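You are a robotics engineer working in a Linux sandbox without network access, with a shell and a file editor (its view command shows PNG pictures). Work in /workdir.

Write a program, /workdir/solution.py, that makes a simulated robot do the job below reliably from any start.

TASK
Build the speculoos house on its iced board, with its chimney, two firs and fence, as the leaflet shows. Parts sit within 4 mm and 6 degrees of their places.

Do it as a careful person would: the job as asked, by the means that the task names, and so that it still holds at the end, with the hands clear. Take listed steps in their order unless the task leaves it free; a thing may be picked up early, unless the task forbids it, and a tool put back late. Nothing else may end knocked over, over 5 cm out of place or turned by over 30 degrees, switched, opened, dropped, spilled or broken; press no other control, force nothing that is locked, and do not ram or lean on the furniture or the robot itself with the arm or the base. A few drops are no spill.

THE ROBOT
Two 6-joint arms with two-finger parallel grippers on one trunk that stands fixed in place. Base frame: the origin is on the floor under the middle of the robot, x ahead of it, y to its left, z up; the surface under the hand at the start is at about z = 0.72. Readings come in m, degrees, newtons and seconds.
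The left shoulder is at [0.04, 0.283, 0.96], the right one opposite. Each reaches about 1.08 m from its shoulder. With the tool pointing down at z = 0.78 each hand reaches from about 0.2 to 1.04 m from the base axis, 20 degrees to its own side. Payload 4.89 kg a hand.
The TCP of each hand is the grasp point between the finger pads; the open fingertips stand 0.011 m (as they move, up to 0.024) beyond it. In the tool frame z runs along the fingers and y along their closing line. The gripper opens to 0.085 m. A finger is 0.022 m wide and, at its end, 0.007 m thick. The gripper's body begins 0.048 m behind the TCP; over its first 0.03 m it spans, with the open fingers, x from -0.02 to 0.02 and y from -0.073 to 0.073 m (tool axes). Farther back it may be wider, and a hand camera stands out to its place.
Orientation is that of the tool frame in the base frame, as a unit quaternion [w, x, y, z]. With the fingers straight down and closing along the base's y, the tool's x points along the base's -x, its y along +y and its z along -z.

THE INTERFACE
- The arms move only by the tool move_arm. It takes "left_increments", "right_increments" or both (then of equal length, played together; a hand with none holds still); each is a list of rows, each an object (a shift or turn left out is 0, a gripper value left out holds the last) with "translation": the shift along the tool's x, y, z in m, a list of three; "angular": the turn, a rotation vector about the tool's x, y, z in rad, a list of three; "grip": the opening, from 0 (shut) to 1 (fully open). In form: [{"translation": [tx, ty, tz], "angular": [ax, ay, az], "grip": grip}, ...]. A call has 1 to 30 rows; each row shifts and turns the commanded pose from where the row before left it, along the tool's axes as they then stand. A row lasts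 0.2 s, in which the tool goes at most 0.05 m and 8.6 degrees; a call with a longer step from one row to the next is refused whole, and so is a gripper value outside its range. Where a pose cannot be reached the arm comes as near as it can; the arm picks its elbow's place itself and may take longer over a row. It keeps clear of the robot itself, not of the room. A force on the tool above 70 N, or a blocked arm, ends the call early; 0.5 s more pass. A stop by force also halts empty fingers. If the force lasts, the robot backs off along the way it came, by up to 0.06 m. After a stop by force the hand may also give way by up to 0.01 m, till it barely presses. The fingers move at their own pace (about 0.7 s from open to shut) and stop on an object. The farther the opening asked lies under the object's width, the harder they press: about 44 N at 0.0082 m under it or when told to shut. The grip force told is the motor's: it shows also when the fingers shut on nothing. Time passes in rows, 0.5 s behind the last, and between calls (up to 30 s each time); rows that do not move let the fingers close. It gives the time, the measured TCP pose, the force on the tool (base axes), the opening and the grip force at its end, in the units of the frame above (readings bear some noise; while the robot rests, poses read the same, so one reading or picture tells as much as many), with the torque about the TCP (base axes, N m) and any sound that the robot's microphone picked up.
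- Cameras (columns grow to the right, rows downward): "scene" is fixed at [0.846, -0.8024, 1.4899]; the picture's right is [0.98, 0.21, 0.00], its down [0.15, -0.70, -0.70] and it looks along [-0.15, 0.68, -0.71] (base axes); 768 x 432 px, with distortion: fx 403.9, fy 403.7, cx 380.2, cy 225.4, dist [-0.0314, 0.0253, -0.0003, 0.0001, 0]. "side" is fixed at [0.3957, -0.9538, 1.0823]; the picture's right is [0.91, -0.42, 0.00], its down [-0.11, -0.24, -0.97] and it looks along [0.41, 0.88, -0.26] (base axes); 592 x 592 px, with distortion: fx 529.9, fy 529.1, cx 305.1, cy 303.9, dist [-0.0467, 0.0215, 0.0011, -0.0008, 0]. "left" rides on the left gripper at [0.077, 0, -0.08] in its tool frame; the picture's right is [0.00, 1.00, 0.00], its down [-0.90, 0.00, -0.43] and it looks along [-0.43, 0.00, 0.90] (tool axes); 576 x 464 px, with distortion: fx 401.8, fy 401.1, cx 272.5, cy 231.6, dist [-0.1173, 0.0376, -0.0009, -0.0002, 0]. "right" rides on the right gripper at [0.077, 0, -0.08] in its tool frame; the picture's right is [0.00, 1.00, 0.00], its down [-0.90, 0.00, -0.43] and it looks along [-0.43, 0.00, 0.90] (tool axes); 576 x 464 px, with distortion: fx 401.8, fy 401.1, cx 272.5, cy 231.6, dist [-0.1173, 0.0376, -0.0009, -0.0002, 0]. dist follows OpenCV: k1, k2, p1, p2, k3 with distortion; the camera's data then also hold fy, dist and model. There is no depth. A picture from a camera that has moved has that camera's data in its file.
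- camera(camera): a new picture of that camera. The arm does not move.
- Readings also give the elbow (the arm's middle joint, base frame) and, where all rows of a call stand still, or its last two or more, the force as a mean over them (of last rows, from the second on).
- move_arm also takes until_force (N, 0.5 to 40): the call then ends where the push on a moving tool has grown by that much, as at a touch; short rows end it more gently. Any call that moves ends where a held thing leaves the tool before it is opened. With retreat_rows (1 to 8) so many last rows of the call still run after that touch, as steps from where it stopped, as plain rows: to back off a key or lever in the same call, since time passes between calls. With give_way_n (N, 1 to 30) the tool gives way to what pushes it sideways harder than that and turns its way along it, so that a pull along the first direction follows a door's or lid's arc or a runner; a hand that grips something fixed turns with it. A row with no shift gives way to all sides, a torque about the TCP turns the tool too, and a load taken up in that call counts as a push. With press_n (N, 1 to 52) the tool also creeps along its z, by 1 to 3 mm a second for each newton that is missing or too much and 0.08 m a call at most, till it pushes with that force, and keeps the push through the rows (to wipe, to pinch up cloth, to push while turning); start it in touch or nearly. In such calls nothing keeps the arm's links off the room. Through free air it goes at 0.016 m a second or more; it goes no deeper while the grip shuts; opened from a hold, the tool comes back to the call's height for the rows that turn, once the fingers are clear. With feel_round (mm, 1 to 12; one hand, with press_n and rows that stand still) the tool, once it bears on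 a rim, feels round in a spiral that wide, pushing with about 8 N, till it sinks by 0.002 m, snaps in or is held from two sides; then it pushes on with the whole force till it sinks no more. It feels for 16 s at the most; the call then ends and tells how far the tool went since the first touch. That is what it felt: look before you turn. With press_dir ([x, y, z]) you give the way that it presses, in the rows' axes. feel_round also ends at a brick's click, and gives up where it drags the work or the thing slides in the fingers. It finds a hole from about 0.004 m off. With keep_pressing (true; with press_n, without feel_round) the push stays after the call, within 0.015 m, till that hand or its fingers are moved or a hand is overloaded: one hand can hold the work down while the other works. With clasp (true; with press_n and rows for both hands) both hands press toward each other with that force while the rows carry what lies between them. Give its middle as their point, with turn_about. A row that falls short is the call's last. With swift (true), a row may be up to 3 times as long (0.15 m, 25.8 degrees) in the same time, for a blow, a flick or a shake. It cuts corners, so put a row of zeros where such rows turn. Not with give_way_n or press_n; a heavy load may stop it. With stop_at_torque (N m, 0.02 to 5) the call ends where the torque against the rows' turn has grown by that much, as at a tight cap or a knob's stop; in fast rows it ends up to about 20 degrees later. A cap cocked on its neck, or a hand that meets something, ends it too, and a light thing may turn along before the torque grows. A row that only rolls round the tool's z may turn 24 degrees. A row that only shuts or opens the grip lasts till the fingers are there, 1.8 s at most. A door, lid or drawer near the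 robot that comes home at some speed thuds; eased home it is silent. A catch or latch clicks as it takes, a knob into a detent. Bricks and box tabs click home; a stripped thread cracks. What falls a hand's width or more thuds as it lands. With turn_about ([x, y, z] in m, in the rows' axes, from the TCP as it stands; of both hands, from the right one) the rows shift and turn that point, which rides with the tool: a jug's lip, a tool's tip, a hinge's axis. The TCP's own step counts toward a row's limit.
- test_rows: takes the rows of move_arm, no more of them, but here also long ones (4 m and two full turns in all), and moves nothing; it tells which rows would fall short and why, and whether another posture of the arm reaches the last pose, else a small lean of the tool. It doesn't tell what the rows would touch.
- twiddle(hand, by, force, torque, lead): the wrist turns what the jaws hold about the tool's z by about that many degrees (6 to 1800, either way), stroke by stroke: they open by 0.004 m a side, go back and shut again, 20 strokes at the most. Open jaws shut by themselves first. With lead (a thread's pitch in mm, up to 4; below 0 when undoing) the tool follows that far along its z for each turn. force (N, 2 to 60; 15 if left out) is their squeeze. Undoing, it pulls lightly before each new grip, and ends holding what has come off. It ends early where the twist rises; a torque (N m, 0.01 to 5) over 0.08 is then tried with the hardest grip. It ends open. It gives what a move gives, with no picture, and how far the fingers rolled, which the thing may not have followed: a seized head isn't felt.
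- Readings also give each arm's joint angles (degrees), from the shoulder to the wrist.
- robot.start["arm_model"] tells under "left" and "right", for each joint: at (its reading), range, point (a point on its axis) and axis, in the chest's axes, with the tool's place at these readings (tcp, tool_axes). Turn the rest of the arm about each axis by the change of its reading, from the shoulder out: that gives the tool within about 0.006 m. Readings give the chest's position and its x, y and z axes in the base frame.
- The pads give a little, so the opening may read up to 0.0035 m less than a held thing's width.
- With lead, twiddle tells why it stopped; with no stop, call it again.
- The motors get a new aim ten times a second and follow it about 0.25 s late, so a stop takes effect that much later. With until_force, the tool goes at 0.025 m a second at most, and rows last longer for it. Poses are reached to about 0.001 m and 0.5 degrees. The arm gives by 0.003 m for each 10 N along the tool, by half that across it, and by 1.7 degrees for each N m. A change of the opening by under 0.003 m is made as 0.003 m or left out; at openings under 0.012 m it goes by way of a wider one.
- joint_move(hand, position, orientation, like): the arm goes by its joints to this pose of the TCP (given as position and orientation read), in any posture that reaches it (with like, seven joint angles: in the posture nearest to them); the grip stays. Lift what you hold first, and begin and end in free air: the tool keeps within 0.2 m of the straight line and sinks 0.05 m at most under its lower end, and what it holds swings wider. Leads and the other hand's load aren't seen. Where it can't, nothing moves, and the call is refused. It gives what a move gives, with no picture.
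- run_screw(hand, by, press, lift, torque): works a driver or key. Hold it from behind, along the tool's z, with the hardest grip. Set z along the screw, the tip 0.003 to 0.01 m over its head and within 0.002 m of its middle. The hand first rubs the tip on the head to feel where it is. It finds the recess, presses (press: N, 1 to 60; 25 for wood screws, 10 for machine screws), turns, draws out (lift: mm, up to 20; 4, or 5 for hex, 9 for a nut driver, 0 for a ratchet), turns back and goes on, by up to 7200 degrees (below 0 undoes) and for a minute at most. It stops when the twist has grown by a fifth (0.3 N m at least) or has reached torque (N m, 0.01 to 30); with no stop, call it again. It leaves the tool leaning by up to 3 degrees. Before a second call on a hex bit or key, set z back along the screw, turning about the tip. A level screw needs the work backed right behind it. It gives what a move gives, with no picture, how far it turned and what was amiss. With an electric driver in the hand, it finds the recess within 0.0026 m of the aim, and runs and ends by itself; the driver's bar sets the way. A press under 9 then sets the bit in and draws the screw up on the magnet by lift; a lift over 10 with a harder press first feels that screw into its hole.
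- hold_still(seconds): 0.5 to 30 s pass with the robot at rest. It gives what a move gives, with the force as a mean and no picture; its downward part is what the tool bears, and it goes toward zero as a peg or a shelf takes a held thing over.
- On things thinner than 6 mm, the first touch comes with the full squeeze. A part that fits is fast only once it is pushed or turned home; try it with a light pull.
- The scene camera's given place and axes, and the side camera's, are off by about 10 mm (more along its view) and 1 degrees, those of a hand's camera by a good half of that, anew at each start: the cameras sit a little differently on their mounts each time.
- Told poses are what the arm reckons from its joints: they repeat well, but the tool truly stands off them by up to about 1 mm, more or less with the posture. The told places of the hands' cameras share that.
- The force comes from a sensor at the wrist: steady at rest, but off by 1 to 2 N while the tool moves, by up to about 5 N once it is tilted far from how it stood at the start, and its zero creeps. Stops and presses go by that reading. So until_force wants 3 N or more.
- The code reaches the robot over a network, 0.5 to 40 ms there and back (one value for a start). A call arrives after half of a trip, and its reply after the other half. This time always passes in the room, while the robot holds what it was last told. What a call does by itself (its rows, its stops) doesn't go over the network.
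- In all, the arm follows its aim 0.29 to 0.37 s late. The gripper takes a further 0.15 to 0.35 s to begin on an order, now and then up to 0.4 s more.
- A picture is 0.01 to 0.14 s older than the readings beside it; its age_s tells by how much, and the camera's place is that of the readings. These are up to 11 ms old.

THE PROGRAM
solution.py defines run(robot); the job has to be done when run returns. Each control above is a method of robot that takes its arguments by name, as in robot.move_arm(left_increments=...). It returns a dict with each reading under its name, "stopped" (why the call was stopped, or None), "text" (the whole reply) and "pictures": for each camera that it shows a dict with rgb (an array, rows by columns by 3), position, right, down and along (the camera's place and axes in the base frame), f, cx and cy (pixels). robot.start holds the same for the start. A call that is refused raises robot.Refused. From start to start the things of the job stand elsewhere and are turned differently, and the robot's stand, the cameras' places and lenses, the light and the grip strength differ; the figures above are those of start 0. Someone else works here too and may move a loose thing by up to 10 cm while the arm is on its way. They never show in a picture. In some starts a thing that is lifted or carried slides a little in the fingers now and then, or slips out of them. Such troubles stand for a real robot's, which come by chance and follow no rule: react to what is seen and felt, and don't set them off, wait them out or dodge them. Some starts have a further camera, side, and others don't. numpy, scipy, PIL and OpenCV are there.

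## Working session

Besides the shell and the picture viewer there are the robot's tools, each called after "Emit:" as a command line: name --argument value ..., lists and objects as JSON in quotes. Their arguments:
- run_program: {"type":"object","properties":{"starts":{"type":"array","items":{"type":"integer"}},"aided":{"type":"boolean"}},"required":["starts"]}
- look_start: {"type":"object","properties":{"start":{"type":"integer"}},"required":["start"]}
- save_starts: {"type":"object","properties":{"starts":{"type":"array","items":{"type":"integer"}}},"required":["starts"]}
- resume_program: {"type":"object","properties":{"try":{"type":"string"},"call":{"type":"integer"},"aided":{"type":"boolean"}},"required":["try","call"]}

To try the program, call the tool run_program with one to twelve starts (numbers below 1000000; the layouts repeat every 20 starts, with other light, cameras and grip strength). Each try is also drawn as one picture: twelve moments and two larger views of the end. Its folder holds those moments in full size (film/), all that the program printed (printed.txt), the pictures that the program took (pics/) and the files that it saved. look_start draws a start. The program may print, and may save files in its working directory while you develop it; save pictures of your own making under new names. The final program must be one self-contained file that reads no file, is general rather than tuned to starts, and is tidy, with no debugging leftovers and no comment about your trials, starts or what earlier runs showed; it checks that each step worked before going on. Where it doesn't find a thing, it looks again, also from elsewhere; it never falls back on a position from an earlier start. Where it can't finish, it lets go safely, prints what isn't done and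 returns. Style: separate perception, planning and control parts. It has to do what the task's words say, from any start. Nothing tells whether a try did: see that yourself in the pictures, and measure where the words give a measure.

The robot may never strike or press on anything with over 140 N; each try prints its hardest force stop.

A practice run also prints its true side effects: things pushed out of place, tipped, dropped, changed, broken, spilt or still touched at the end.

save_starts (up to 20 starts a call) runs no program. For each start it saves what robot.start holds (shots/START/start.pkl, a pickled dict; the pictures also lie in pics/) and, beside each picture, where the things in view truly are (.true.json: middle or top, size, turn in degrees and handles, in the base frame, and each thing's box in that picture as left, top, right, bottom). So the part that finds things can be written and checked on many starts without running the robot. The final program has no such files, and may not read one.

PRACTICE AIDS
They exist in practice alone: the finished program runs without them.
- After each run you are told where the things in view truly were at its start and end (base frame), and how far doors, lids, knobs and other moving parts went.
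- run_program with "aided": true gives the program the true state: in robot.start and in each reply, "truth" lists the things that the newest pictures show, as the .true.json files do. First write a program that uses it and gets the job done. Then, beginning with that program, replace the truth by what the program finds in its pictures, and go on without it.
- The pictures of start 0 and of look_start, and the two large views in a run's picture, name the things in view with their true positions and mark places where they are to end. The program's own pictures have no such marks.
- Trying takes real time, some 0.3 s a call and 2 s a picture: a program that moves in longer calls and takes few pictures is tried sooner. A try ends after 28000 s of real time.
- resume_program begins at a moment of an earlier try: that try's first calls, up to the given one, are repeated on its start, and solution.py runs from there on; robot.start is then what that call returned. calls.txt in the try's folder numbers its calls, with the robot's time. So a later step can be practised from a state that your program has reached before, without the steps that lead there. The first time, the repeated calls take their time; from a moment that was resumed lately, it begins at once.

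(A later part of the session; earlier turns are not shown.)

```bash
cd /workdir && cat src/60_plan.py
```

```text
Grasp = namedtuple("Grasp", "tool width cost")
Transfer = namedtuple("Transfer", "hand part grasp seat target cost onward", defaults=[None])

# Where the middle of the pads may lie on the faces of an upright part (x, z).
GRIP_SPOTS = {
    "door gable": [(0, 100), (15, 92), (-15, 92), (25, 85), (-25, 85)],
    "side wall": [(x, 58) for x in range(-42, 43, 14)],
    "forked fir": [(0, 56)],
    "pointed fir": [(side * x, z) for side in (-1, 1) for x in (17.5, 19.5, 22) for z in (46, 52)],
    "fence": [(x, z) for x in range(-27, 28, 9) for z in (29.5, 32.5)],
    "roof": [(0, 22), (0, 24)],
    "chimney": [(0, 32), (-7, 32), (7, 32)],
}
# Where a part that lies flat can be pinched by its rim: the middle (x, z), the closing axis and the width.
RIM_SPOTS = {
    "door gable": [(x, 39.85, "z", 79.7) for x in (-53, 53)],
    "side wall": [(x, 38.5, "z", 77) for x in (-50, -23, 0, 23, 50)],
    "forked fir": [(0, 0.5, "x", 31), (0, 15.8, "x", 64), (0, 41, "x", 51.2)],
    "fence": [(0, 14, "x", 72), (-18, 20, "z", 40), (18, 20, "z", 40)],
    "roof": [],
    "chimney": [(0, z, "x", 36) for z in (8, 22, 36)],
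}
GRIP_SPOTS["window gable"] = GRIP_SPOTS["door gable"]
RIM_SPOTS["window gable"], RIM_SPOTS["pointed fir"] = RIM_SPOTS["door gable"], RIM_SPOTS["forked fir"]
STANDOFF = 45.0
SWAY = [(2, 0), (0, 0.6), (-2, 0), (0, -0.6)]
TIGHT, ROOMY = 1.8 * MM, 22 * MM
# The room that the fingers need to take a part. Where a fallen part leaves none, they may brush its neighbours.
MARGINS = (TIGHT, -0.5 * MM, -2 * MM)


def other(hand):
    return HANDS[1 - HANDS.index(hand)]


def wide_opening(width):
    return round(min(width + (11 if width < 10 else 16), FULL_OPENING))


def narrow_opening(width):
    return round(min(width + 8, FULL_OPENING))


def backed(tool, distance=STANDOFF):
    """A pose of the tool, drawn back along its fingers (mm)."""
    return tool @ mm(z=-distance)


def between_pads(hold, grasp):
    """A part's pose in the tool's frame, once the pads have squared and centred it."""
    hold = swung(hold, np.array([0, 0, PAD_DEPTH * MM]), np.cross((hold @ grasp.tool)[:3, 1], (0, 1, 0)))
    return shift((0, -(hold @ grasp.tool)[1, 3], 0)) @ hold


def way_in(kind, seat, start):
    """A part's poses on the way down from a height (m) above a seat to just under it.

    Where a plate's foot meets its guides it sways, and so slips between them instead of catching on one.
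    """
    height, entry, poses = start / MM, ENTRY_HEIGHTS.get(kind, -np.inf), []
    for sway in itertools.cycle(SWAY):
        is_entering = entry - 5.5 < height < entry + 7
        height -= 0.35 if is_entering else 1.3
        poses.append(raised(seat @ mm(*sway) if is_entering else seat, height * MM))
        if height < -2.5:
            return poses


def face_grasp(kind, x, z, lean, side):
    """The grasp by two opposite faces at a spot, in a list that is empty if the fingers do not fit there."""
    shape = SHAPES[kind]
    tool = mm(KNOB_X * (kind == "roof")) @ turn("z", side) @ mm(x, 0, z) @ turn("y", lean + 180) @ mm(z=-PAD_DEPTH)
    width = {"roof": KNOB_WIDTH, "chimney": 36 if side % 180 else 22}.get(kind, PLATE)
    pad = np.array([(across, 0, along) for across in range(-10, 11, 2) for along in range(-13, 24, 2)]) * MM
    area = 4 * np.sum(shape.distances(apply(tool, pad)) < 0)
    fits = area > 180 and shape.distance(apply(tool, hand_shape(narrow_opening(width)).hull_points())) > TIGHT
    return [Grasp(tool, width, 5000 / area + 0.3 * abs(x) + side % 180 / 6)] if fits else []


@lru_cache(maxsize=None)
def grasps(kind):
    """The ways to hold a part so that it can be built in: from above, with the fingers upright or leaning."""
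    sides = (0, 90, 180, 270) if kind in BLOCKS else (0, 180)
    return [grasp._replace(cost=grasp.cost + abs(lean))
            for (x, z), lean, side in itertools.product(GRIP_SPOTS[kind], range(-50, 51, 10), sides)
            for grasp in face_grasp(kind, x, z, lean, side)]


@lru_cache(maxsize=None)
def rescue_grasps(kind):
    """The ways to pick up a part that has fallen: by its faces from any side, or by its rim."""
    prism, found = SHAPES[kind].prisms[0], []
    for point, outward in zip(*along_outline(prism.outline, 20 * MM)) if kind != "roof" else ():
        for slant, side in itertools.product((-30, 0, 30), (0, 180)):
            lean = np.degrees(np.arctan2(*outward)) + slant
            x, z = point / MM - 15 * np.array([np.sin(np.radians(lean)), np.cos(np.radians(lean))])
            found += face_grasp(kind, x, z, lean, side)
    for (x, z, axis, width), side, roll, lean in itertools.product(RIM_SPOTS[kind], (0, 180), (0, 180), (0, -25, 25)):
        spot = turn("z", side) @ mm(x, prism.half / MM - 1, z) @ turn("x", -90) @ turn("z", roll + 90 * (axis == "x"))
        tool = backed(spot @ turn("y", lean), finger_reach(width)) @ mm(x=0.29 * lean)
        if SHAPES[kind].distance(apply(tool, hand_shape(narrow_opening(width)).hull_points())) > TIGHT:
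            found.append(Grasp(tool, width, 25 + abs(lean)))
    return found


def hands_apart(giving, taking):
    """Whether two hands have room at one part, as one comes in open and the other then backs off."""
    def gap(still, moving, opening, distances):
        points = hand_shape(opening).hull_points(0.01)
        return min(hand_shape(round(still.width)).distance(apply(inverse(still.tool) @ backed(moving.tool, d), points))
                   for d in distances)
    return (gap(giving, taking, wide_opening(taking.width), (0, 22, 45)) > 7 * MM
            and gap(taking, giving, narrow_opening(giving.width), (0, 25, 50, 80)) > 7 * MM)


class Planner:
    """Chooses grasps, viewpoints and ways that the arms reach and that keep clear of the scene."""

    def __init__(self, scene, arms):
        self.scene, self.arms, self.margin, self.tries = scene, arms, TIGHT, Counter()

    # Room and reach

    def balls(self, hand, tool):
        return self.arms[hand].layout(self.arms[hand].joints(tool))[1]

    def arm_is_clear(self, hand, tool):
        balls = self.balls(hand, tool)
        return all(t.shape.distance(apply(inverse(t.pose), balls[:, :3]), 0.08) > balls[:, 3].max() + 0.01
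                   for t in self.scene.besides() if t.kind in ("leaflet", "cloth", "hand"))

    def is_roomy(self, hand, tool, opening):
        room = self.scene.clearance([(hand_shape(opening), tool)], 0.03, None, 0.01)
        return room > ROOMY and self.arm_is_clear(hand, tool)

    def free_height(self, part, pose):
        """How far a part has to rise from a pose to be free of what surrounds it there."""
        for height in np.arange(0.01, 0.16, 0.004):
            if self.scene.clearance([(part.shape, raised(pose, height))], 0.01, part) > 5.5 * MM:
                return height
        return 0.16

    def strain(self, hand, tool, rise):
        """What it costs to work at a pose, to back off from it and to rise from it; infinite if out of reach."""
        arm = self.arms[hand]
        if tool[2, 2] > -0.4 or not all(arm.reaches(pose) for pose in (tool, backed(tool), raised(tool, rise))):
            return np.inf
        elbow, roll = np.degrees(arm.joints(raised(tool, rise))[[2, 5]])
        return 1.5 * max(0, 35 - elbow) + 0.03 * abs(roll)

    def hand_fits(self, hand, part, tool, width, opening, rise, margin):
        """Whether the hand has room at a pose, as it backs off open, and as it rises shut."""
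        bodies = [(hand_shape(opening), backed(tool, d)) for d in (0, STANDOFF / 2, STANDOFF)]
        bodies += [(hand_shape(round(width)), raised(tool, h)) for h in np.arange(rise, 0.005, -0.015)]
        return all(self.scene.clearance([b], 0.005, part) > margin for b in bodies) and self.arm_is_clear(hand, tool)

    def approach_opening(self, width):
        return wide_opening(width) if self.margin > 0 else narrow_opening(width)

    def can_take(self, hand, part, tool, width, rise, leeway=0.0):
        return self.hand_fits(hand, part, tool, width, self.approach_opening(width), rise, self.margin - leeway)

    def can_leave(self, hand, part, tool, width, rise, leeway=0.0):
        return self.hand_fits(hand, part, tool, width, narrow_opening(width), rise, TIGHT - leeway)

    def within_reach(self, hand, tool, pivot):
        """The pose, tipped about a point toward the arm's base as far as it takes to reach it; or None."""
        arm = self.arms[hand]
        axis = unit(np.cross(pivot - arm.base, UP))
        for angle in np.radians(np.arange(0, 46, 3)):
            tipped = swung(tool, pivot, axis * angle)
            if arm.reaches(tipped, spare=6):
                return tipped
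        return None

    # Viewpoints and ways

    def viewpoint(self, hand, target, distance, yaw=0, pitch=0, sideways=0):
        """A pose from which the hand's camera shows a point above its fingers; or None."""
        attitude = turn("z", yaw) @ turn("y", pitch) @ turn("x", sideways) @ POINTING_DOWN
        camera = attitude @ CAMERA_MOUNT
        tool = shift(target - apply(camera, unit(np.array([0, -0.08, 1])) * distance)) @ attitude
        tool = self.within_reach(hand, tool, np.array(target))
        return tool if tool is not None and self.is_roomy(hand, tool, FULL_OPENING) else None

    def side_views(self, hand, part, tool, opening):
        """Poses beside and behind a grasp, at most one a side; first the one that shows the most of the part."""
        points, options = apply(part.pose, contours(part.kind).points[::3]), {}
        for aside, back in itertools.product((-75, 75), (80, 120, 160)):
            pose = self.within_reach(hand, tool @ mm(0, aside, -back), part.centre)
            if pose is not None and self.is_roomy(hand, pose, opening):
                eye, hidden = (pose @ CAMERA_MOUNT)[:3, 3], np.zeros(len(points), bool)
                for thing in self.scene.besides(part):
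                    hidden |= thing.shape.hides(apply(inverse(thing.pose), eye), apply(inverse(thing.pose), points), 0)
                options.setdefault(aside, []).append((hidden.mean() + back / 200, pose))
        best = [min(side, key=lambda option: option[0]) for side in options.values()]
        return [pose for _, pose in sorted(best, key=lambda option: option[0])]

    def route(self, hand, start, end, opening, part=None, hold=None):
        """A way up from one pose, across, and down to another, as three lists of poses; or None.

        A part that is carried has the pose hold in the tool's frame.
        """
        def room(tool):
            bodies = [(hand_shape(opening), tool)] + ([(part.shape, tool @ hold)] if part else [])
            return self.scene.clearance(bodies, 1.1 * ROOMY, part, 0.01)

        def climb(foot, drift):
            rungs, least = [foot], room(foot)
            for height in np.arange(0.025, 0.3, 0.025):
                rung = shift((UP + drift) * height) @ foot
                rung = self.within_reach(hand, rung, rung[:3, 3])
                if rung is None or min(room(pose) for pose in line(rungs[-1], rung, 0.013)) < min(least - MM, 4 * MM):
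                    break
                rungs.append(rung)
            return rungs

        def ladder(foot):
            rungs = climb(foot, 0)
            if room(rungs[-1]) > ROOMY:
                return rungs
            return max((climb(foot, 0.6 * turn("z", angle)[:3, 0]) for angle in range(0, 360, 45)),
                       key=lambda slanted: (room(slanted[-1]), len(slanted)))

        ups, downs = ladder(start), ladder(end)
        for level in np.arange(max(start[2, 3], end[2, 3]), 1.35, 0.025):
            up, down = ([rung for rung in rungs if rung[2, 3] < level + 0.013] for rungs in (ups, downs))
            across = self.arms[hand].sweep(up[-1], down[-1])
            if all(room(pose) > ROOMY and self.arm_is_clear(hand, pose) for pose in [up[-1]] + across):
                return up[1:], across, down[-2::-1]
            if len(up) == len(ups) and len(down) == len(downs):
                break
        return None

    # Transfers

    def price(self, hand, grasp):
        """The cost of a grasp, which grows each time that it has been tried in vain."""
        return grasp.cost + 8 * self.tries[hand, id(grasp)]

    def carries(self, hand, part, grasp, start, end):
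        return self.route(hand, start @ grasp.tool, end @ grasp.tool, round(grasp.width), part, inverse(grasp.tool))

    def transfer(self, parts, choices, targets):
        """The easiest way for one hand to bring one of the parts, by one of the grasps, to one of the targets; or None.

        A target is a seat (or None) and a pose.
        """
        rises = [self.free_height(parts[0], pose) for _, pose in targets]
        options = []
        for part in parts:
            lift = self.free_height(part, part.pose)
            for hand, grasp in itertools.product(HANDS, choices):
                crossing = 40 * max(0, part.centre[1] * (1 if hand == "right" else -1))
                taking = self.price(hand, grasp) + crossing + self.strain(hand, part.pose @ grasp.tool, lift)
                for (seat, pose), rise in zip(targets, rises) if taking < np.inf else ():
                    cost = taking + self.strain(hand, pose @ grasp.tool, rise) - 20 * pose[0, 3]
                    if cost < np.inf:
                        options.append((Transfer(hand, part, grasp, seat, pose, cost), lift, rise))
        blocked = set()
        for option, lift, rise in sorted(options, key=lambda entry: entry[0].cost):
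            hand, part, grasp, _, target, *_ = option
            for pose, has_room, height in ((part.pose, self.can_take, lift), (target, self.can_leave, rise)):
                tool = pose @ grasp.tool
                key = hand, tool.tobytes()
                if key in blocked or not has_room(hand, part, tool, grasp.width, height):
                    blocked.add(key)
                    break
            else:
                if self.carries(hand, part, grasp, raised(part.pose, lift), raised(target, rise)):
                    return option
        return None

    def stands(self, hand, part, choices, targets, has_room, count):
        """The easiest few of the grasps and targets at which a hand has room, each as a transfer."""
        options = []
        for seat, pose in targets:
            rise = self.free_height(part, pose)
            for grasp in choices:
                tool = pose @ grasp.tool
                cost = self.price(hand, grasp) + self.strain(hand, tool, rise) + 0.5 * tilt(tool @ POINTING_DOWN)
                if cost < np.inf:
                    options.append((Transfer(hand, part, grasp, seat, pose, cost), tool, rise))
        fitting = (option for option, tool, rise in sorted(options, key=lambda entry: entry[0].cost)
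                   if has_room(hand, part, tool, option.grasp.width, rise))
        return list(itertools.islice(fitting, count))

    def meeting(self, giving, taking):
        """A pose of a part in mid-air at which both hands can hold it, each from its own side; or None."""
        tools = {move.hand: move.grasp.tool for move in (giving, taking)}
        left, right = (tools[hand][:3, 2] for hand in HANDS)
        if not -0.7 < left @ right < 0.4 or not hands_apart(giving.grasp, taking.grasp):
            return None
        up, across = -unit(left + right), unit(right - left)
        level = frame(np.array([np.cross(across, up), across, up])) @ shift(-giving.part.shape.middle)
        for z, x, pitch, roll in itertools.product((0.93, 1.02), (0.5, 0.6), (0, -25), (0, -20, 20)):
            pose = shift((x, 0, z)) @ turn("y", pitch) @ turn("x", roll) @ level
            if all(self.arms[hand].reaches(backed(pose @ tool, d), 8) for hand, tool in tools.items() for d in (0, 90)):
                first, second = (self.balls(hand, pose @ tool) for hand, tool in tools.items())
                bodies = [(giving.part.shape, pose)] + [(hand_shape(FULL_OPENING), pose @ t) for t in tools.values()]
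                if (np.linalg.norm(first[:, None, :3] - second[:, :3], axis=2).min() > 0.17
                        and self.scene.clearance(bodies, 0.05, giving.part, 0.01) > 0.04):
                    return pose
        return None

    def handover(self, part, targets):
        """A transfer into mid-air, with one onward from there by the other hand; or None."""
        pairs = []
        for hand in HANDS:
            giving = self.stands(hand, part, rescue_grasps(part.kind), [(None, part.pose)], self.can_take, 14)
            taking = self.stands(other(hand), part, grasps(part.kind), targets, self.can_leave, 60 * bool(giving))
            pairs += itertools.product(giving, taking)
        lifted_out, hemmed_in = raised(part.pose, self.free_height(part, part.pose)), set()
        for giving, taking in sorted(pairs, key=lambda pair: pair[0].cost + pair[1].cost):
            pose = None if {id(giving), id(taking)} & hemmed_in else self.meeting(giving, taking)
            if pose is None:
                continue
            above = raised(taking.target, self.free_height(part, taking.target))
            if not self.carries(giving.hand, part, giving.grasp, lifted_out, pose):
                hemmed_in.add(id(giving))
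            elif not self.carries(taking.hand, part, taking.grasp, pose, above):
                hemmed_in.add(id(taking))
            else:
                return giving._replace(target=pose, onward=taking)
        return None

    def stopovers(self, part, attitude=np.eye(4)):
        """Targets at which a part can be left to be taken anew: a plate in its rack, a block on the bare table."""
        if part.kind not in BLOCKS:
            return [(None, pose) for slot in self.scene.vacant_slots(part) for pose in seatings(part.kind, slot)]
        level = self.scene.table - apply(attitude, part.shape.corners)[:, 2].min()
        poses = [shift((*spot, level)) @ turn("z", yaw) @ attitude
                 for spot in self.scene.bare_spots[:12:3] for yaw in range(0, 360, 45)]
        return [(None, pose) for pose in poses
                if self.scene.clearance([(part.shape, raised(pose, 0.02))], 0.03, part) > 0.019]

    def by_stopover(self, part, targets):
        """A transfer to a stopover from which one of the targets can be reached; or None."""
        pose, stopovers = part.pose, self.stopovers(part)
        if part.kind == "chimney":
            stopovers += self.stopovers(part, turn("y", 90))
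        for stopover in stopovers:
            part.pose = stopover[1]
            onward = self.transfer([part], grasps(part.kind), targets)
            part.pose = pose
            there = onward and self.transfer([part], grasps(part.kind) + rescue_grasps(part.kind), [stopover])
            if there:
                return there
        return None

    def ways_on(self, kind):
        """The moves that would go on with a kind of part, from the simplest on, or None for each that fails.

        A part that lies on the board goes first. While there is a choice of parts, the hardest seat goes first.
        """
        scene = self.scene
        parts = [t for t in scene.loose(kind) if scene.base_under(t.centre) is scene.board] or scene.loose(kind)
        seats = [[(seat, scene.board.pose @ seat) for seat in seatings(kind, p)] for p in scene.open_seats(kind)]
        direct = [self.transfer(parts, grasps(kind), targets) for targets in seats if parts]
        yield max(filter(None, direct), key=lambda move: move.cost, default=None)
        for part in parts:
            yield self.by_stopover(part, sum(seats, []))
            yield self.handover(part, sum(seats, []))
            yield self.handover(part, self.stopovers(part)[:8])

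    def next_move(self, kind):
        """How to go on with a kind of part; None if there is no way."""
        for self.margin in MARGINS:
            move = next(filter(None, self.ways_on(kind)), None)
            if move:
                self.tries[move.hand, id(move.grasp)] += 1
                return move
        return None
```

```bash
cd /workdir && cat src/80_job.py
```

```text
# ======================================================================================================================
# The job
# ======================================================================================================================

PARKED = {hand: shift((0.42, side * 0.5, 1.12)) @ POINTING_DOWN for hand, side in (("left", 1), ("right", -1))}
OVERVIEWS = {"left": [(0.70, 0.16), (0.86, 0.14), (0.52, 0.10)], "right": [(0.70, -0.26), (0.86, -0.32), (0.52, -0.30)]}
CALIBRATION_ATTITUDES = [(-90, 0, 0), (-45, 22, -18), (0, -12, 0), (0, 32, 0), (45, 22, 18), (90, 0, 0)]
SEARCH_ATTITUDES = [(-50, 18, -14), (0, 0, 0), (50, 18, 14)]
# A part that touches this near above its seat is between its guides, and settles there when it is let go.
CAUGHT_WITHIN = {"side wall": 14 * MM, "pointed fir": 14 * MM, "roof": 10 * MM, "chimney": 10 * MM}
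CAUGHT_IN_GROOVE = 19 * MM
NUDGES = [(0, 0), (1.2, 0), (-1.2, 0), (0, 1.2), (0, -1.2)]
LIGHT_TOUCH = 4.5
ATTEMPTS = 12


class Builder:
    """Surveys the table, and then takes, carries, sets and checks one part after the other."""

    def __init__(self, robot):
        chest = np.array(robot.start["chest position"])
        self.hands = {name: Hand(robot, name) for name in HANDS}
        self.scene = Scene()
        self.planner = Planner(self.scene, {name: Arm(robot.start["arm_model"][name], chest) for name in HANDS})
        self.hand = self.hands["left"]

    # Getting about

    def switch_to(self, name):
        """Makes one hand the working hand, and the other an obstacle to it."""
        self.hand, idle = self.hands[name], self.hands[other(name)]
        self.scene.idle_hand = Thing("hand", idle.pose, hand_shape(round(idle.opening)))

    def travel(self, end):
        """Brings the working hand, with whatever it carries, over the scene to a pose."""
        hand, load = self.hand, self.hand.load
        way = self.planner.route(hand.name, hand.pose, end, round(hand.opening), load and load.part, load and load.hold)
        if way is None:
            raise Setback("there is no clear way")
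        for leg, stride in zip(way, (0.026, 0.03, 0.026) if load else (0.03, 0.049, 0.026)):
            hand.go(leg, stride)

    def park(self, name):
        self.switch_to(name)
        if apart(self.hand.pose, PARKED[name])[0] > 0.03:
            self.travel(PARKED[name])

    def use(self, name):
        """Goes on with one hand, after the other has made room."""
        self.park(other(name))
        self.switch_to(name)

    def view_of(self, target, distance, attitude=(0, 0, 0)):
        """A view of a point, in a list that is empty if the working hand cannot get there."""
        for farther in (0, 0.05, 0.1):
            tool = self.planner.viewpoint(self.hand.name, np.array(target), distance + farther, *attitude)
            if tool is not None:
                with suppress(Setback):
                    self.travel(tool)
                    return [self.hand.look()]
        return []

    def look_around(self, target, distance):
        self.hand.set_opening(FULL_OPENING)
        return [view for attitude in SEARCH_ATTITUDES for view in self.view_of(target, distance, attitude)]

    # Survey

    def overview(self, name, number):
        self.use(name)
        return self.view_of((*OVERVIEWS[name][number], self.scene.table), 0.52, (0, 16, 0))

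    def survey(self):
        """Finds everything, and learns on the board how the cameras sit."""
        scene = self.scene
        unknown = Thing("unknown", shift(UP * scene.table), Shape([block((300, 1300), (-800, 800), (0, 135))]))
        scene.things.append(unknown)
        for hand in self.hands.values():
            hand.go([raised(hand.pose, max(0.0, 1.06 - hand.pose[2, 3]))], 0.04)
        views = []
        for number in range(3):
            views += self.overview("left", number) + self.overview("right", number)
            scene.board = scene.seek("board", views, missed=unknown)
            if scene.board:
                break
        else:
            raise Stuck("the board was not found")
        for name in reversed(HANDS):
            views += self.calibrate(name) + self.overview(name, 1)
        scene.things = [scene.board]
        if scene.take_stock(views):
            views += self.overview("left", 2) + self.overview("right", 2)
        for spot in itertools.product((0.5, 0.7, 0.9), (-0.45, -0.2, 0.2)):
            if set(scene.take_stock(views)) <= {"leaflet"}:
                break
            self.use("left" if spot[1] > 0 else "right")
            views += self.look_around((*spot, scene.table), 0.36)
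        scene.map_table(views)

    def calibrate(self, name):
        """Shows the board to a camera from all sides, to learn how it sits on its mount. Gives the views."""
        self.use(name)
        for _ in range(2):
            views = [view for attitude in CALIBRATION_ATTITUDES
                     for view in self.view_of(self.scene.board.pose[:3, 3], 0.31, attitude)]
            if views and self.scene.calibrate(views):
                return views
        raise Stuck(f"the {name} camera could not be calibrated")

    # Keeping track

    def find_again(self, thing):
        """Looks for a thing around its last place, ever more widely and with either hand. Gives the views, or None."""
        spot = (*thing.centre[:2], self.scene.table)
        for name, distance in itertools.product((self.hand.name, other(self.hand.name)), (0.32, 0.5)):
            self.use(name)
            views = self.look_around(spot, distance)
            if views and self.scene.relocate(thing, views, 0.45 * distance):
                return views
        return None

    def inspect(self):
        """Looks over the board and all that stands on it, and updates what is out of place."""
        board = self.scene.board
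        views = self.look_around(raised(board.pose, 0.03)[:3, 3], 0.33)
        result = self.scene.measure(board, views, 5 * MM)
        if result.is_convincing:
            self.scene.put(board, result.pose)
        else:
            views = self.find_again(board) or []
        for part in self.scene.review(views):
            self.find_again(part)

    def miss(self, part):
        """Looks for a part that is not where it was, and gives up the present attempt."""
        if not self.hands[other(self.hand.name)].load:
            self.find_again(part)
        raise Setback(f"the {part.kind} was not where it had been")

    def update(self, part, views, slack):
        """Measures a part again."""
        result = self.scene.measure(part, views, slack)
        if not result.is_convincing:
            self.miss(part)
        self.scene.put(part, result.pose)

    def views_beside(self, part, tool, count):
        """Views of a part from the sides of a grasp."""
        views = []
        for pose in self.planner.side_views(self.hand.name, part, tool, round(self.hand.opening))[:count]:
            with suppress(Setback):
                self.travel(pose)
                views.append(self.hand.look())
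        return views

    # One part

    def take(self, part, grasp):
        """Measures a part from the side and from straight ahead, and grips it."""
        scene, hand, opening = self.scene, self.hand, self.planner.approach_opening(grasp.width)
        hand.set_opening(opening)
        views = self.views_beside(part, part.pose @ grasp.tool, 1 if tilt(part.pose) < 2 else 2)
        if scene.base_under(part.centre) is scene.board:
            scene.measure_board(views)
        if views:
            self.update(part, views, 8 * MM)
        self.travel(backed(part.pose @ grasp.tool))
        view = hand.look()
        if views and not scene.is_still_there(part, view):
            self.miss(part)
        self.update(part, views + [view], 3 * MM)
        if scene.check_seat(part):
            raise Setback(f"the {part.kind} sits in its place after all")
        tool = part.pose @ grasp.tool
        if not self.planner.can_take(hand.name, part, tool, grasp.width, 0, leeway=2.3 * MM):
            raise Setback(f"the fingers have no room at the {part.kind}")
        hand.align(backed(tool), np.array([0, 0, 0.02]))
        if hand.feel_toward(tool) > 3 * MM or not hand.grip(grasp.width):
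            hand.set_opening(opening)
            hand.go([backed(tool)], 0.01)
            raise Setback(f"the fingers did not get hold of the {part.kind}")
        hand.load = Load(part, grasp, between_pads(inverse(hand.pose) @ part.pose, grasp), part.pose)

    def lift(self):
        """Raises the held part out of what surrounds it."""
        hand, part = self.hand, self.hand.load.part
        if hand.feel_toward(raised(hand.pose, self.planner.free_height(part, part.pose)), 5 * MM, 14) > 5 * MM:
            hand.let_go()
            raise Setback(f"the {part.kind} did not come free")

    def hand_over(self, move):
        """Offers the held part in mid-air, where the other hand takes it."""
        giver = self.hand
        self.travel(move.target @ inverse(giver.load.hold))
        giver.rest()
        self.switch_to(move.onward.hand)
        self.take(move.part, move.onward.grasp)
        giver.let_go(80)
        self.use(move.onward.hand)

    def hover(self, move):
        """Brings the held part over its target, measuring the board on the way. Gives the tool's pose at the target."""
        scene, hand, part = self.scene, self.hand, move.part

        def tool():
            target = move.target if move.seat is None else scene.board.pose @ move.seat @ mm(-1.0 * (part.kind == "roof"))
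            return target @ inverse(hand.load.hold)

        def measured():
            view = hand.look()
            if move.seat is not None and scene.measure_board([view]) is False:
                raise Setback("the board was not where it had been")
            return view
        rise = self.planner.free_height(part, tool() @ hand.load.hold)
        top = next((h for h in (0.05, 0.03, 0.01) if self.planner.arms[hand.name].reaches(raised(tool(), rise + h))), 0)
        self.travel(raised(tool(), rise + top))
        measured()
        low = rise + min(top, 0.008)
        if hand.feel_toward(raised(tool(), low), 5 * MM, 6) > 4 * MM:
            raise Setback(f"the {part.kind} touched something above its place")
        view = measured()
        held = scene.measure_held(part, view)
        if held.is_convincing:
            hand.load = hand.load._replace(hold=inverse(hand.pose) @ held.pose)
        hand.align(raised(tool(), low), hand.load.hold[:3, 3])
        return tool()

    def lower(self, tool):
        """Lowers the held part with a light touch until it is in place. Where it stops short, tries a little aside."""
        hand, kind, hold = self.hand, self.hand.load.part.kind, self.hand.load.hold
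        for count, nudge in enumerate(NUDGES):
            if count:
                hand.go([raised(hand.pose, 6 * MM)], 0.006)
            way = way_in(kind, tool @ hold @ mm(*nudge), hand.pose[2, 3] - tool[2, 3])
            hand.follow([pose @ inverse(hold) for pose in way], until_force=LIGHT_TOUCH)
            if hand.pose[2, 3] - tool[2, 3] < CAUGHT_WITHIN.get(kind, CAUGHT_IN_GROOVE):
                return
        raise Setback(f"the {kind} did not go in")

    def set_down(self, move):
        """Sets the held part at its target, lets go and checks how it stands."""
        scene, part = self.scene, move.part
        tool = self.hover(move)
        self.lower(tool)
        pose = tool @ self.hand.load.hold
        self.hand.let_go()
        part.pose = pose
        views = [self.hand.look()] + self.views_beside(part, tool, 1)
        scene.measure_board(views)
        result = scene.measure(part, views, 8 * MM)
        if result.is_convincing:
            scene.put(part, result.pose)
        elif not self.find_again(part):
            raise Setback(f"the {part.kind} was not seen after it was set down")
        if move.seat is not None and not scene.check_seat(part):
            raise Setback(f"the {part.kind} does not sit right")

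    def attempt(self, kind):
        """One try at bringing a part to one of its seats, or nearer to them."""
        self.scene.idle_hand = None
        move = self.planner.next_move(kind)
        if move is None:
            if not [part for part in self.scene.loose(kind) if self.find_again(part)]:
                raise Stuck(f"the {kind} was not found")
            raise Setback(f"no hand can bring the {kind} to its place")
        self.use(move.hand)
        self.take(move.part, move.grasp)
        self.lift()
        if move.onward:
            self.hand_over(move)
        self.set_down(move.onward or move)
        self.planner.tries.clear()

    # When something has gone wrong

    def put_back(self):
        """Returns the held part to where it was taken from, or stands it elsewhere, to be taken anew."""
        scene, hand = self.scene, self.hand
        part, grasp, hold, origin = hand.load
        hand.feel_toward(raised(hand.pose, self.planner.free_height(part, part.pose) + 10 * MM), 5 * MM, 14)
        places = self.planner.stopovers(part)
        if origin[2, 3] < scene.table + 0.1:
            places.insert(len(places) if scene.base_under(origin[:3, 3]) is scene.board else 0, (None, origin))
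        for _, pose in places:
            tool, rise = pose @ inverse(hold), self.planner.free_height(part, pose) + 15 * MM
            if (self.planner.strain(hand.name, tool, rise) < np.inf
                    and self.planner.can_leave(hand.name, part, tool, grasp.width, rise, leeway=TIGHT)):
                self.travel(raised(tool, rise))
                hand.feel_toward(raised(tool, -6 * MM), 1.5 * MM)
                hand.let_go()
                part.pose = pose
                return
        raise Stuck(f"the {part.kind} cannot be set down")

    def recover(self):
        """Frees both hands, finds what has fallen, and looks over the house if that may have been disturbed."""
        for hand in [hand for hand in self.hands.values() if hand.load]:
            part = hand.load.part
            self.use(hand.name)
            hand.rest()
            with suppress(Setback):
                if hand.is_holding:
                    self.put_back()
            if hand.is_holding:
                raise Stuck(f"the {part.kind} cannot be set down")
            if hand.load:
                hand.load, part.pose = None, raised(part.pose, self.scene.table - part.centre[2])
                views = self.find_again(part)
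                if views is None:
                    raise Stuck(f"the {part.kind} fell and was not found")
                self.scene.review(views)
            self.inspect()

    def let_go_safely(self):
        """Lowers whatever is still held until it rests on something, lets go and takes the hands away."""
        for name, hand in self.hands.items():
            with suppress(Setback):
                if hand.is_holding:
                    hand.feel_toward(raised(hand.pose, self.scene.table - hand.pose[2, 3]))
                    hand.let_go()
            hand.load = None
            with suppress(Setback):
                self.park(name)

    # The whole house

    def unfinished(self):
        """The kinds of part that still have open seats, in the order of the leaflet."""
        return [kind for kind in PARTS if not self.scene.board or self.scene.open_seats(kind)]

    def build(self):
        self.survey()
        attempts = Counter()
        while self.unfinished():
            kind = self.unfinished()[0]
            attempts[kind] += 1
            if attempts[kind] > ATTEMPTS:
                raise Stuck(f"the {kind} could not be built in")
            with suppress(Setback):
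                self.recover()
                self.attempt(self.unfinished()[0])
                if not self.unfinished():
                    self.inspect()


def run(robot):
    builder = Builder(robot)
    try:
        builder.build()
    except Exception as trouble:
        print(f"Stopped, because {trouble}. Not built in: {', '.join(builder.unfinished()) or 'nothing'}.")
    builder.let_go_safely()
```

```bash
cd /workdir && cat src/00_head.py src/10_geometry.py src/20_kit.py
```

```text
"""Builds the speculoos house on its iced board, in the order of the leaflet.

The file has five parts: geometry (solids and the drawings of the kit), perception (finding and measuring things
with the hand cameras), planning (reach, clearance, grasps and paths), control (guarded moves and grips) and the job.
Lengths are in metres, except in the drawings, which are in millimetres.
"""
import itertools
from collections import Counter, namedtuple
from contextlib import suppress
from functools import cached_property, lru_cache

import cv2
import numpy as np
from scipy.spatial.transform import Rotation

MM = 1e-3
UP = np.array([0.0, 0.0, 1.0])
HANDS = ("left", "right")


# ======================================================================================================================
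# Geometry
# ======================================================================================================================

def frame(rotation=np.eye(3), position=(0, 0, 0)):
    pose = np.eye(4)
    pose[:3, :3], pose[:3, 3] = rotation, position
    return pose


def shift(vector):
    return frame(position=vector)


def mm(x=0.0, y=0.0, z=0.0):
    """A shift given in millimetres."""
    return shift((x * MM, y * MM, z * MM))


def turn(axis, degrees):
    c, s = np.cos(np.radians(degrees)), np.sin(np.radians(degrees))
    i, j = {"x": (1, 2), "y": (2, 0), "z": (0, 1)}[axis]
    pose = np.eye(4)
    pose[i, i], pose[i, j], pose[j, i], pose[j, j] = c, -s, s, c
    return pose


def inverse(pose):
    return frame(pose[:3, :3].T, -pose[:3, :3].T @ pose[:3, 3])


def apply(pose, points):
    return points @ pose[:3, :3].T + pose[:3, 3]


def twist(step):
    """The pose given by a shift and a rotation vector."""
    return frame(Rotation.from_rotvec(step[3:6]).as_matrix(), step[:3])


def untwist(pose):
    return np.r_[pose[:3, 3], Rotation.from_matrix(pose[:3, :3]).as_rotvec()]


def apart(a, b):
    """Distance and angle (degrees) between two poses."""
    step = untwist(inverse(a) @ b)
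    return np.linalg.norm(step[:3]), np.degrees(np.linalg.norm(step[3:]))


def raised(pose, height):
    return shift(UP * height) @ pose


def heading(pose):
    return np.degrees(np.arctan2(pose[1, 0], pose[0, 0]))


def tilt(pose):
    return np.degrees(np.arccos(min(pose[2, 2], 1.0)))


def levelled(pose, level):
    """A pose stood upright at a height."""
    return shift((*pose[:2, 3], level)) @ turn("z", heading(pose))


def swung(pose, pivot, rotation):
    """A pose turned about a point by a rotation vector, both in the base frame."""
    return shift(pivot) @ twist(np.r_[0, 0, 0, rotation]) @ shift(-pivot) @ pose


def line(start, end, stride):
    """Poses on the straight way to another pose, at most a stride (m) and 8 degrees apart."""
    step = untwist(inverse(start) @ end)
    count = int(np.ceil(max(np.linalg.norm(step[:3]) / stride, np.degrees(np.linalg.norm(step[3:])) / 8, 1) - 1e-6))
    return [start @ twist(step * (i + 1) / count) for i in range(count)]


def unit(vectors):
    return vectors / (np.linalg.norm(vectors, axis=-1, keepdims=True) + 1e-12)


def mirrored(half):
    """A whole outline from its right half, which runs upward."""
    return list(half) + [(-x, z) for x, z in reversed(half) if x]


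def oblong(x0, x1, z0, z1):
    return [(x1, z0), (x1, z1), (x0, z1), (x0, z0)]


def counter_clockwise(drawn):
    """A drawn outline (mm) in metres, running counter-clockwise."""
    outline = np.array(drawn, float) * MM
    following = np.roll(outline, -1, axis=0)
    return outline[::-1] if np.sum(outline[:, 0] * following[:, 1] - outline[:, 1] * following[:, 0]) < 0 else outline


def along_outline(outline, spacing):
    """Points along a closed counter-clockwise outline, with the outward normal at each."""
    points, normals = [], []
    for a, b in zip(outline, np.roll(outline, -1, axis=0)):
        count = max(1, int(round(np.linalg.norm(b - a) / spacing)))
        points.append(a + np.outer((np.arange(count) + 0.5) / count, b - a))
        normals.append(np.tile(unit(np.array([b[1] - a[1], a[0] - b[0]])), (count, 1)))
    return np.concatenate(points), np.concatenate(normals)


def lifted(flat, y):
    """Points of the x-z plane as points in space."""
    return np.column_stack([flat[:, 0], np.broadcast_to(y, len(flat)), flat[:, 1]])


class Prism:
    """An outline in the x-z plane (mm), drawn out along y, at a place in its body's frame.

    It has a colour only if its edges stand out in pictures.
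    """

    def __init__(self, outline, thickness, colour=None, place=np.eye(4)):
        self.outline = outline = counter_clockwise(outline)
        self.half, self.colour, self.place, self.from_body = thickness * MM / 2, colour, place, inverse(place)
        (x0, z0), (x1, z1) = outline.min(0), outline.max(0)
        self.low, self.high = np.array([x0, -self.half, z0]), np.array([x1, self.half, z1])
        self.is_box = len(outline) == 4 and len(np.unique(outline[:, 0])) == len(np.unique(outline[:, 1])) == 2
        if not self.is_box:
            self.cell = 0.25 * MM
            self.origin = outline.min(0) - 4 * MM
            size = np.ceil((outline.max(0) + 4 * MM - self.origin) / self.cell).astype(int) + 1
            mask = np.zeros(size[::-1], np.uint8)
            cv2.fillPoly(mask, [np.round((outline - self.origin) / self.cell * 16).astype(np.int32)], 1, shift=4)
            outer, inner = (cv2.distanceTransform(m, cv2.DIST_L2, cv2.DIST_MASK_PRECISE) for m in (1 - mask, mask))
            self.field = (outer - inner + mask) * self.cell

    def local_distance(self, points):
        """Signed distance from points in the prism's own frame."""
        if self.is_box:
            beyond = np.maximum(self.low - points, points - self.high)
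            return np.linalg.norm(np.maximum(beyond, 0), axis=-1) + np.minimum(beyond.max(-1), 0)
        cells = (points[..., ::2] - self.origin) / self.cell
        kept = np.clip(cells, 0, np.array(self.field.shape[::-1]) - 1)
        index = np.round(kept).astype(int)
        flat = self.field[index[..., 1], index[..., 0]] + np.linalg.norm(cells - kept, axis=-1) * self.cell
        across = np.abs(points[..., 1]) - self.half
        return np.hypot(np.maximum(flat, 0), np.maximum(across, 0)) + np.minimum(np.maximum(flat, across), 0)

    def hides(self, eye, points, margin):
        """Which points (body frame) the prism, grown by a margin, hides from an eye."""
        eye, points = apply(self.from_body, eye), apply(self.from_body, points)
        rays = points - eye
        rays[np.abs(rays) < 1e-9] = 1e-9
        ends = (self.low - margin - eye) / rays, (self.high + margin - eye) / rays
        enter = np.maximum(np.minimum(*ends).max(1), 0)
        leave = np.minimum(np.maximum(*ends).min(1), 1 - 1.5 * MM / np.linalg.norm(rays, axis=1))
        hit = enter < leave
        if not self.is_box and hit.any():
            steps = enter[hit, None] + (leave - enter)[hit, None] * np.linspace(0.02, 0.98, 20)
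            hit[hit] = self.local_distance(eye + rays[hit, None] * steps[..., None]).min(1) < margin + 1e-6
        return hit

    def edges(self, spacing):
        """Points on the edges (body frame), each with the normals of the two faces that meet there."""
        flat, normals = along_outline(self.outline, spacing)
        rows = [(lifted(flat, side * self.half), lifted(normals, 0), np.tile([0.0, side, 0.0], (len(flat), 1)))
                for side in (-1, 1)]
        sides = along_outline(self.outline, 1.0)[1]
        count = max(3, int(round(4 * self.half / spacing)))
        ys = ((np.arange(count) + 0.5) / count * 2 - 1) * self.half * 0.85
        for corner, before, after in zip(self.outline, np.roll(sides, 1, axis=0), sides):
            if before[0] * after[1] - before[1] * after[0] > 0.3:
                rows.append(tuple(lifted(np.tile(v, (count, 1)), y) for v, y in ((corner, ys), (before, 0), (after, 0))))
        points, first, second = (np.concatenate(column) for column in zip(*rows))
        return apply(self.place, points), first @ self.place[:3, :3].T, second @ self.place[:3, :3].T

    def faces(self, spacing, inset=0.0):
        """Points spread over the faces (body frame), with their normals."""
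        def spread(low, high):
            count = max(1, int(round((high - low) / spacing)))
            return low + (np.arange(count) + 0.5) / count * (high - low)
        grid = np.array(list(itertools.product(spread(self.low[0], self.high[0]), spread(self.low[2], self.high[2]))))
        grid = grid[self.local_distance(lifted(grid, 0)) < -min(inset, 0.9 * self.half)]
        rim, normals = along_outline(self.outline, spacing)
        rows = [(lifted(grid, side * self.half), np.tile([0.0, side, 0.0], (len(grid), 1))) for side in (-1, 1)]
        rows += [(lifted(rim, y), lifted(normals, 0)) for y in spread(-self.half, self.half)]
        points, normals = (np.concatenate(column) for column in zip(*rows))
        return apply(self.place, points), normals @ self.place[:3, :3].T


def block(x, y, z, colour=None):
    """A box, given by its three ranges in millimetres."""
    return Prism(oblong(*x, *z), y[1] - y[0], colour, mm(y=(y[0] + y[1]) / 2))


class Shape:
    """A rigid body: prisms, and flat patches on them.

    A patch is an outline, a colour and a place at which it faces -y. One without colour is a gap in the biscuit's brown.
    """

    def __init__(self, prisms, patches=()):
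        self.prisms, self.patches = prisms, patches
        corners = np.concatenate([apply(p.place, lifted(p.outline, side * p.half)) for p in prisms for side in (-1, 1)])
        self.corners, self.low, self.high = corners, corners.min(0), corners.max(0)
        self.middle, self.radius = (self.low + self.high) / 2, np.linalg.norm(self.high - self.low) / 2

    @lru_cache(maxsize=None)
    def hull_points(self, spacing=4 * MM):
        """Points all over the surface, for clearance checks."""
        return np.concatenate([self.corners] + [p.edges(spacing)[0] for p in self.prisms]
                              + [p.faces(2 * spacing)[0] for p in self.prisms])

    def distance(self, points, limit=0.03):
        """The least distance from any of the points (body frame), or the limit."""
        points = points[np.all((points > self.low - limit) & (points < self.high + limit), axis=1)]
        if not len(points):
            return limit
        return min(limit, self.distances(points).min())

    def distances(self, points):
        return np.min([p.local_distance(apply(p.from_body, points)) for p in self.prisms], axis=0)

    def hides(self, eye, points, margin):
        hidden = np.zeros(len(points), bool)
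        for prism in self.prisms:
            hidden |= prism.hides(eye, points, margin)
        return hidden


class Thing:
    """A shape at a pose in the base frame. A part that is built in has a seat: its pose in the board's frame."""

    def __init__(self, kind, pose, shape=None):
        self.kind, self.shape, self.pose, self.seat = kind, shape or SHAPES[kind], pose, None

    @property
    def centre(self):
        return apply(self.pose, self.shape.middle)


# The kit. Upright parts have their origin in the middle of their foot, x along them and z up. A roof half has its
# origin under its middle and x toward its eave. The board and the racks have theirs in the middle of their tops.

NOMINAL_TABLE = 0.72
PLATE = 7.0
PITCH = 42.0
BOARD_HEIGHT, RACK_HEIGHT = 12.0, 9.0
TOP_HEIGHTS = {"board": BOARD_HEIGHT, "wall rack": RACK_HEIGHT, "roof rack": RACK_HEIGHT, "leaflet": 0.0}
KNOB_X, KNOB_WIDTH, KNOB_TOP = 12.0, 24.0, 25.0
HOOK_CORNER = (65.7, 64.3)
FACING_UP = turn("x", -90)
LEAFLET_FACE = turn("y", 27.8) @ turn("z", -90)


def plate(half_outline, patches):
    """A flat biscuit with the same patches on both faces."""
    both = [(outline, colour, turn("z", angle) @ mm(y=-PLATE / 2)) for outline, colour in patches for angle in (0, 180)]
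    return Shape([Prism(mirrored(half_outline), PLATE, "biscuit")], both)


def window(half_width, low, high):
    return oblong(-half_width, half_width, low, high), None


def rails(x, y, half_length, height, groove):
    return [block((x - half_length, x + half_length), (low, low + 5), (0, height))
            for low in (y - groove / 2 - 5, y + groove / 2)]


def board_shape():
    prisms = [block((-160, 160), (-105, 105), (-BOARD_HEIGHT, 0))]
    for x, y, rail, stop in ((0, -12, 33, 61), (0, 68, 33, 61), (62, -78, 36, 37), (-62, -78, 36, 37)):
        prisms += rails(x, y, rail, 11, 8)
        prisms += [block((x + s * (stop + 2.5) - 2.5, x + s * (stop + 2.5) + 2.5), (y - 9, y + 9), (0, 11))
                   for s in (-1, 1)]
    for x, y in FIR_SOCKETS:
        prisms.append(block((x - 22, x + 22), (y - 14, y + 14), (0, 11)))
    ring = np.array([(np.cos(a), np.sin(a)) for a in np.radians(np.arange(0, 360, 30))]) * 6.0
    sweets = [(ring + (x, y), colour, mm(z=0.6) @ FACING_UP) for x, y, colour in SWEETS]
    return Shape(prisms, [(oblong(-159.8, 159.8, -104.8, 104.8), "white", mm(z=-0.5) @ FACING_UP)] + sweets)


def rack_shape(width, slots):
    prisms = [block((-width / 2, width / 2), (-135, 135), (-RACK_HEIGHT, 0), "wood")]
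    for kind, x, y, half_length in slots:
        prisms += rails(x, y, half_length, 14, 10)
    return Shape(prisms)


FIR_SOCKETS = ((118, 30), (-118, 0))
SWEETS = ((3, -34, "red"), (-3, -51, "yellow"), (3, -68, "green"), (-3, -85, "red"))
RACK_SLOTS = {
    "wall rack": (("fence", -46, -100, 34), ("fence", 46, -100, 34), ("side wall", 0, -45, 60), ("side wall", 0, 5, 60),
                  ("door gable", 0, 55, 60), ("window gable", 0, 105, 60)),
    "roof rack": (("forked fir", -55, -50, 20), ("forked fir", -55, 0, 20),
                  ("pointed fir", -55, 50, 20), ("pointed fir", -55, 100, 20)),
}
GABLE = [(58.5, 0), (60, 1.5), (60, 40.5), (76.3, 62.6), (76.5, 66), (71.9, 70.1), HOOK_CORNER, (48.6, 79.7),
         (47, 76.8), (47, 36), (39, 36), (39, 85.3), (37.3, 89.9), (0, 123.5)]
FIR = [(14, 0), (15.5, 1.5), (15.5, 13.6), (32, 15.8), (18, 37.2), (25.6, 37.3), (13, 58.5), (17.7, 58.7)]
NEEDLES = [([(side * x, z) for x, z in outline], "green") for side in (-1, 1) for outline in (
    [(8, 18.5), (25.3, 18.5), (14, 35), (8, 35)], [(8, 40.3), (20.3, 40.3), (10, 56), (8, 56)])]
DOOR = mirrored([(15, 9), (15, 40), (13.9, 45.7), (10.6, 50.6), (5.7, 53.9), (0, 55)])

SHAPES = {
    "board": board_shape(),
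    "wall rack": rack_shape(190, RACK_SLOTS["wall rack"]),
    "roof rack": rack_shape(220, RACK_SLOTS["roof rack"]),
    "leaflet": Shape([Prism([(0, 0), (190, 0), (190, 100), (140, 266)], 420)],
                     [(oblong(-210, 210, 1, 298), "white", LEAFLET_FACE)]),
    "door gable": plate(GABLE, [(DOOR, None), window(8.7, 73.6, 91.6)]),
    "window gable": plate(GABLE, [window(18.6, 24.3, 53.7)]),
    "side wall": plate([(34.5, 0), (36, 2.5), (36, 37), (44, 37), (44, 2.5), (45.5, 0), (56, 0), (56, 77)],
                       [window(18.3, 28, 55.3)]),
    "fence": plate([(34.5, 0), (36, 1.5), (36, 30), (27, 40), (18, 30), (9, 40), (0, 30)], []),
    "forked fir": plate(FIR + [(8, 74), (5.5, 74), (4, 71.5), (4, 35)], NEEDLES),
    "pointed fir": plate([(4, 36.2), (4, 2.5), (5.5, 0)] + FIR + [(0, 88)], NEEDLES),
    "roof": Shape([block((-43.5, 43.5), (-58, 58), (0, PLATE), "biscuit"),
                   block((KNOB_X - 12, KNOB_X + 12), (-12, 12), (PLATE, KNOB_TOP), "pink")]),
    "chimney": Shape([Prism(mirrored([(0, 14.6), (16.2, 0), (18, 0), (18, 40)]), 22, "biscuit"),
                      block((-18, 18), (-11, 11), (40, 44), "white")]),
}

BASES = ("board", *RACK_SLOTS)
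BLOCKS = ("roof", "chimney")

HOUSE = mm(y=28)
ROOF_PLACE = mm(HOOK_CORNER[0], 0, HOOK_CORNER[1]) @ turn("y", PITCH) @ mm(x=-43.5)
STEPS = (
    ("door gable", [mm(y=-12)]),
    ("window gable", [mm(y=68)]),
    ("side wall", [HOUSE @ mm(x=side * 43) @ turn("z", 90) for side in (-1, 1)]),
    ("roof", [HOUSE @ turn("z", angle) @ ROOF_PLACE for angle in (0, 180)]),
    ("chimney", [HOUSE @ mm(z=118.3)]),
    ("forked fir", [mm(x, y) for x, y in FIR_SOCKETS]),
    ("pointed fir", [mm(x, y) @ turn("z", 90) for x, y in FIR_SOCKETS]),
    ("fence", [mm(side * 62, -78) for side in (-1, 1)]),
)
SEATS = dict(STEPS)
PARTS = list(SEATS)
BUILT_OVER_BY = {"door gable": ("side wall",), "window gable": ("side wall",), "side wall": ("roof",),
                 "roof": ("chimney",), "forked fir": ("pointed fir",)}
# The height above its seat at which a plate's foot meets its guides, and half the length of a foot in a groove.
ENTRY_HEIGHTS = {"door gable": 11, "window gable": 11, "fence": 11, "forked fir": 11, "side wall": 36, "pointed fir": 35}
HALF_FEET = {"door gable": 60, "window gable": 60, "fence": 36}


def seatings(kind, seat):
    """The poses in which a part fills a seat: all but the roof halves fit it either way round."""
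    return [seat @ turn("z", angle) for angle in ((0,) if kind == "roof" else (0, 180))]


def cocked(kind, seat):
    """The poses in which a plate can come to rest with one end on a stop of its groove."""
    half = HALF_FEET.get(kind)
    return [seat @ mm(side * (half - 4)) @ turn("y", side * np.degrees(4.7 / half)) @ mm(-side * half)
            for side in (-1, 1) if half]


# The hand, in the tool's frame.

POINTING_DOWN = turn("y", 180)
CAMERA_MOUNT = frame(np.array([[0, 1, 0], [-0.9026, 0, -0.4305], [-0.4305, 0, 0.9026]]).T, (0.077, 0, -0.08))
FULL_OPENING = 85.0
PAD_DEPTH = 12.0


def finger_reach(opening):
    """How far the fingertips stand beyond the TCP at an opening (both mm)."""
    return 24.3 - 13.3 * (max(opening - 15, 0) / 70) ** 2.3


@lru_cache(maxsize=None)
def hand_shape(opening):
    """The gripper with its camera at an opening (mm)."""
    inner, tip = opening / 2, finger_reach(opening)
    knuckle_y, knuckle_z = np.interp(opening, (7, 25, 85), (63, 66, 69)), np.interp(opening, (7, 25, 85), (-67, -71, -88))
    finger = [(inner + 6, tip - 6), (inner + 13.5, tip - 6), (inner + 13.5, tip - 38), (inner + 6, tip - 38)]
    link = [(inner, tip - 38), (inner + 15, tip - 39), (inner + 30, tip - 45), (knuckle_y, knuckle_z + 3),
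            (knuckle_y - 2, knuckle_z - 7), (40, -90), (5, -82), (6, -65)]
    pad = [(11, tip - 38), (11, tip - 4), (9.5, tip - 1.2), (7, tip)]
    prisms = [Prism(mirrored([(43, -100), (43, -78), (22, -48)]), 40, None, turn("z", 90)),
              block((-55, -30), (-19, 19), (-123, -83)),
              Prism([(63, -93), (83, -83), (98, -107), (77, -116), (36, -128), (36, -114), (68, -103)], 30),
              Prism([(39 * np.cos(a), 39 * np.sin(a)) for a in np.radians(np.arange(0, 360, 30))], 110, None,
                    mm(z=-155) @ turn("x", 90))]
    for side in (90, -90):
        prisms += [Prism(finger, 15, None, turn("z", side)), Prism(link, 32, None, turn("z", side)),
                   Prism(mirrored(pad), 7, None, mm(y=np.sign(side) * (inner + 3.5)))]
    return Shape(prisms)
```

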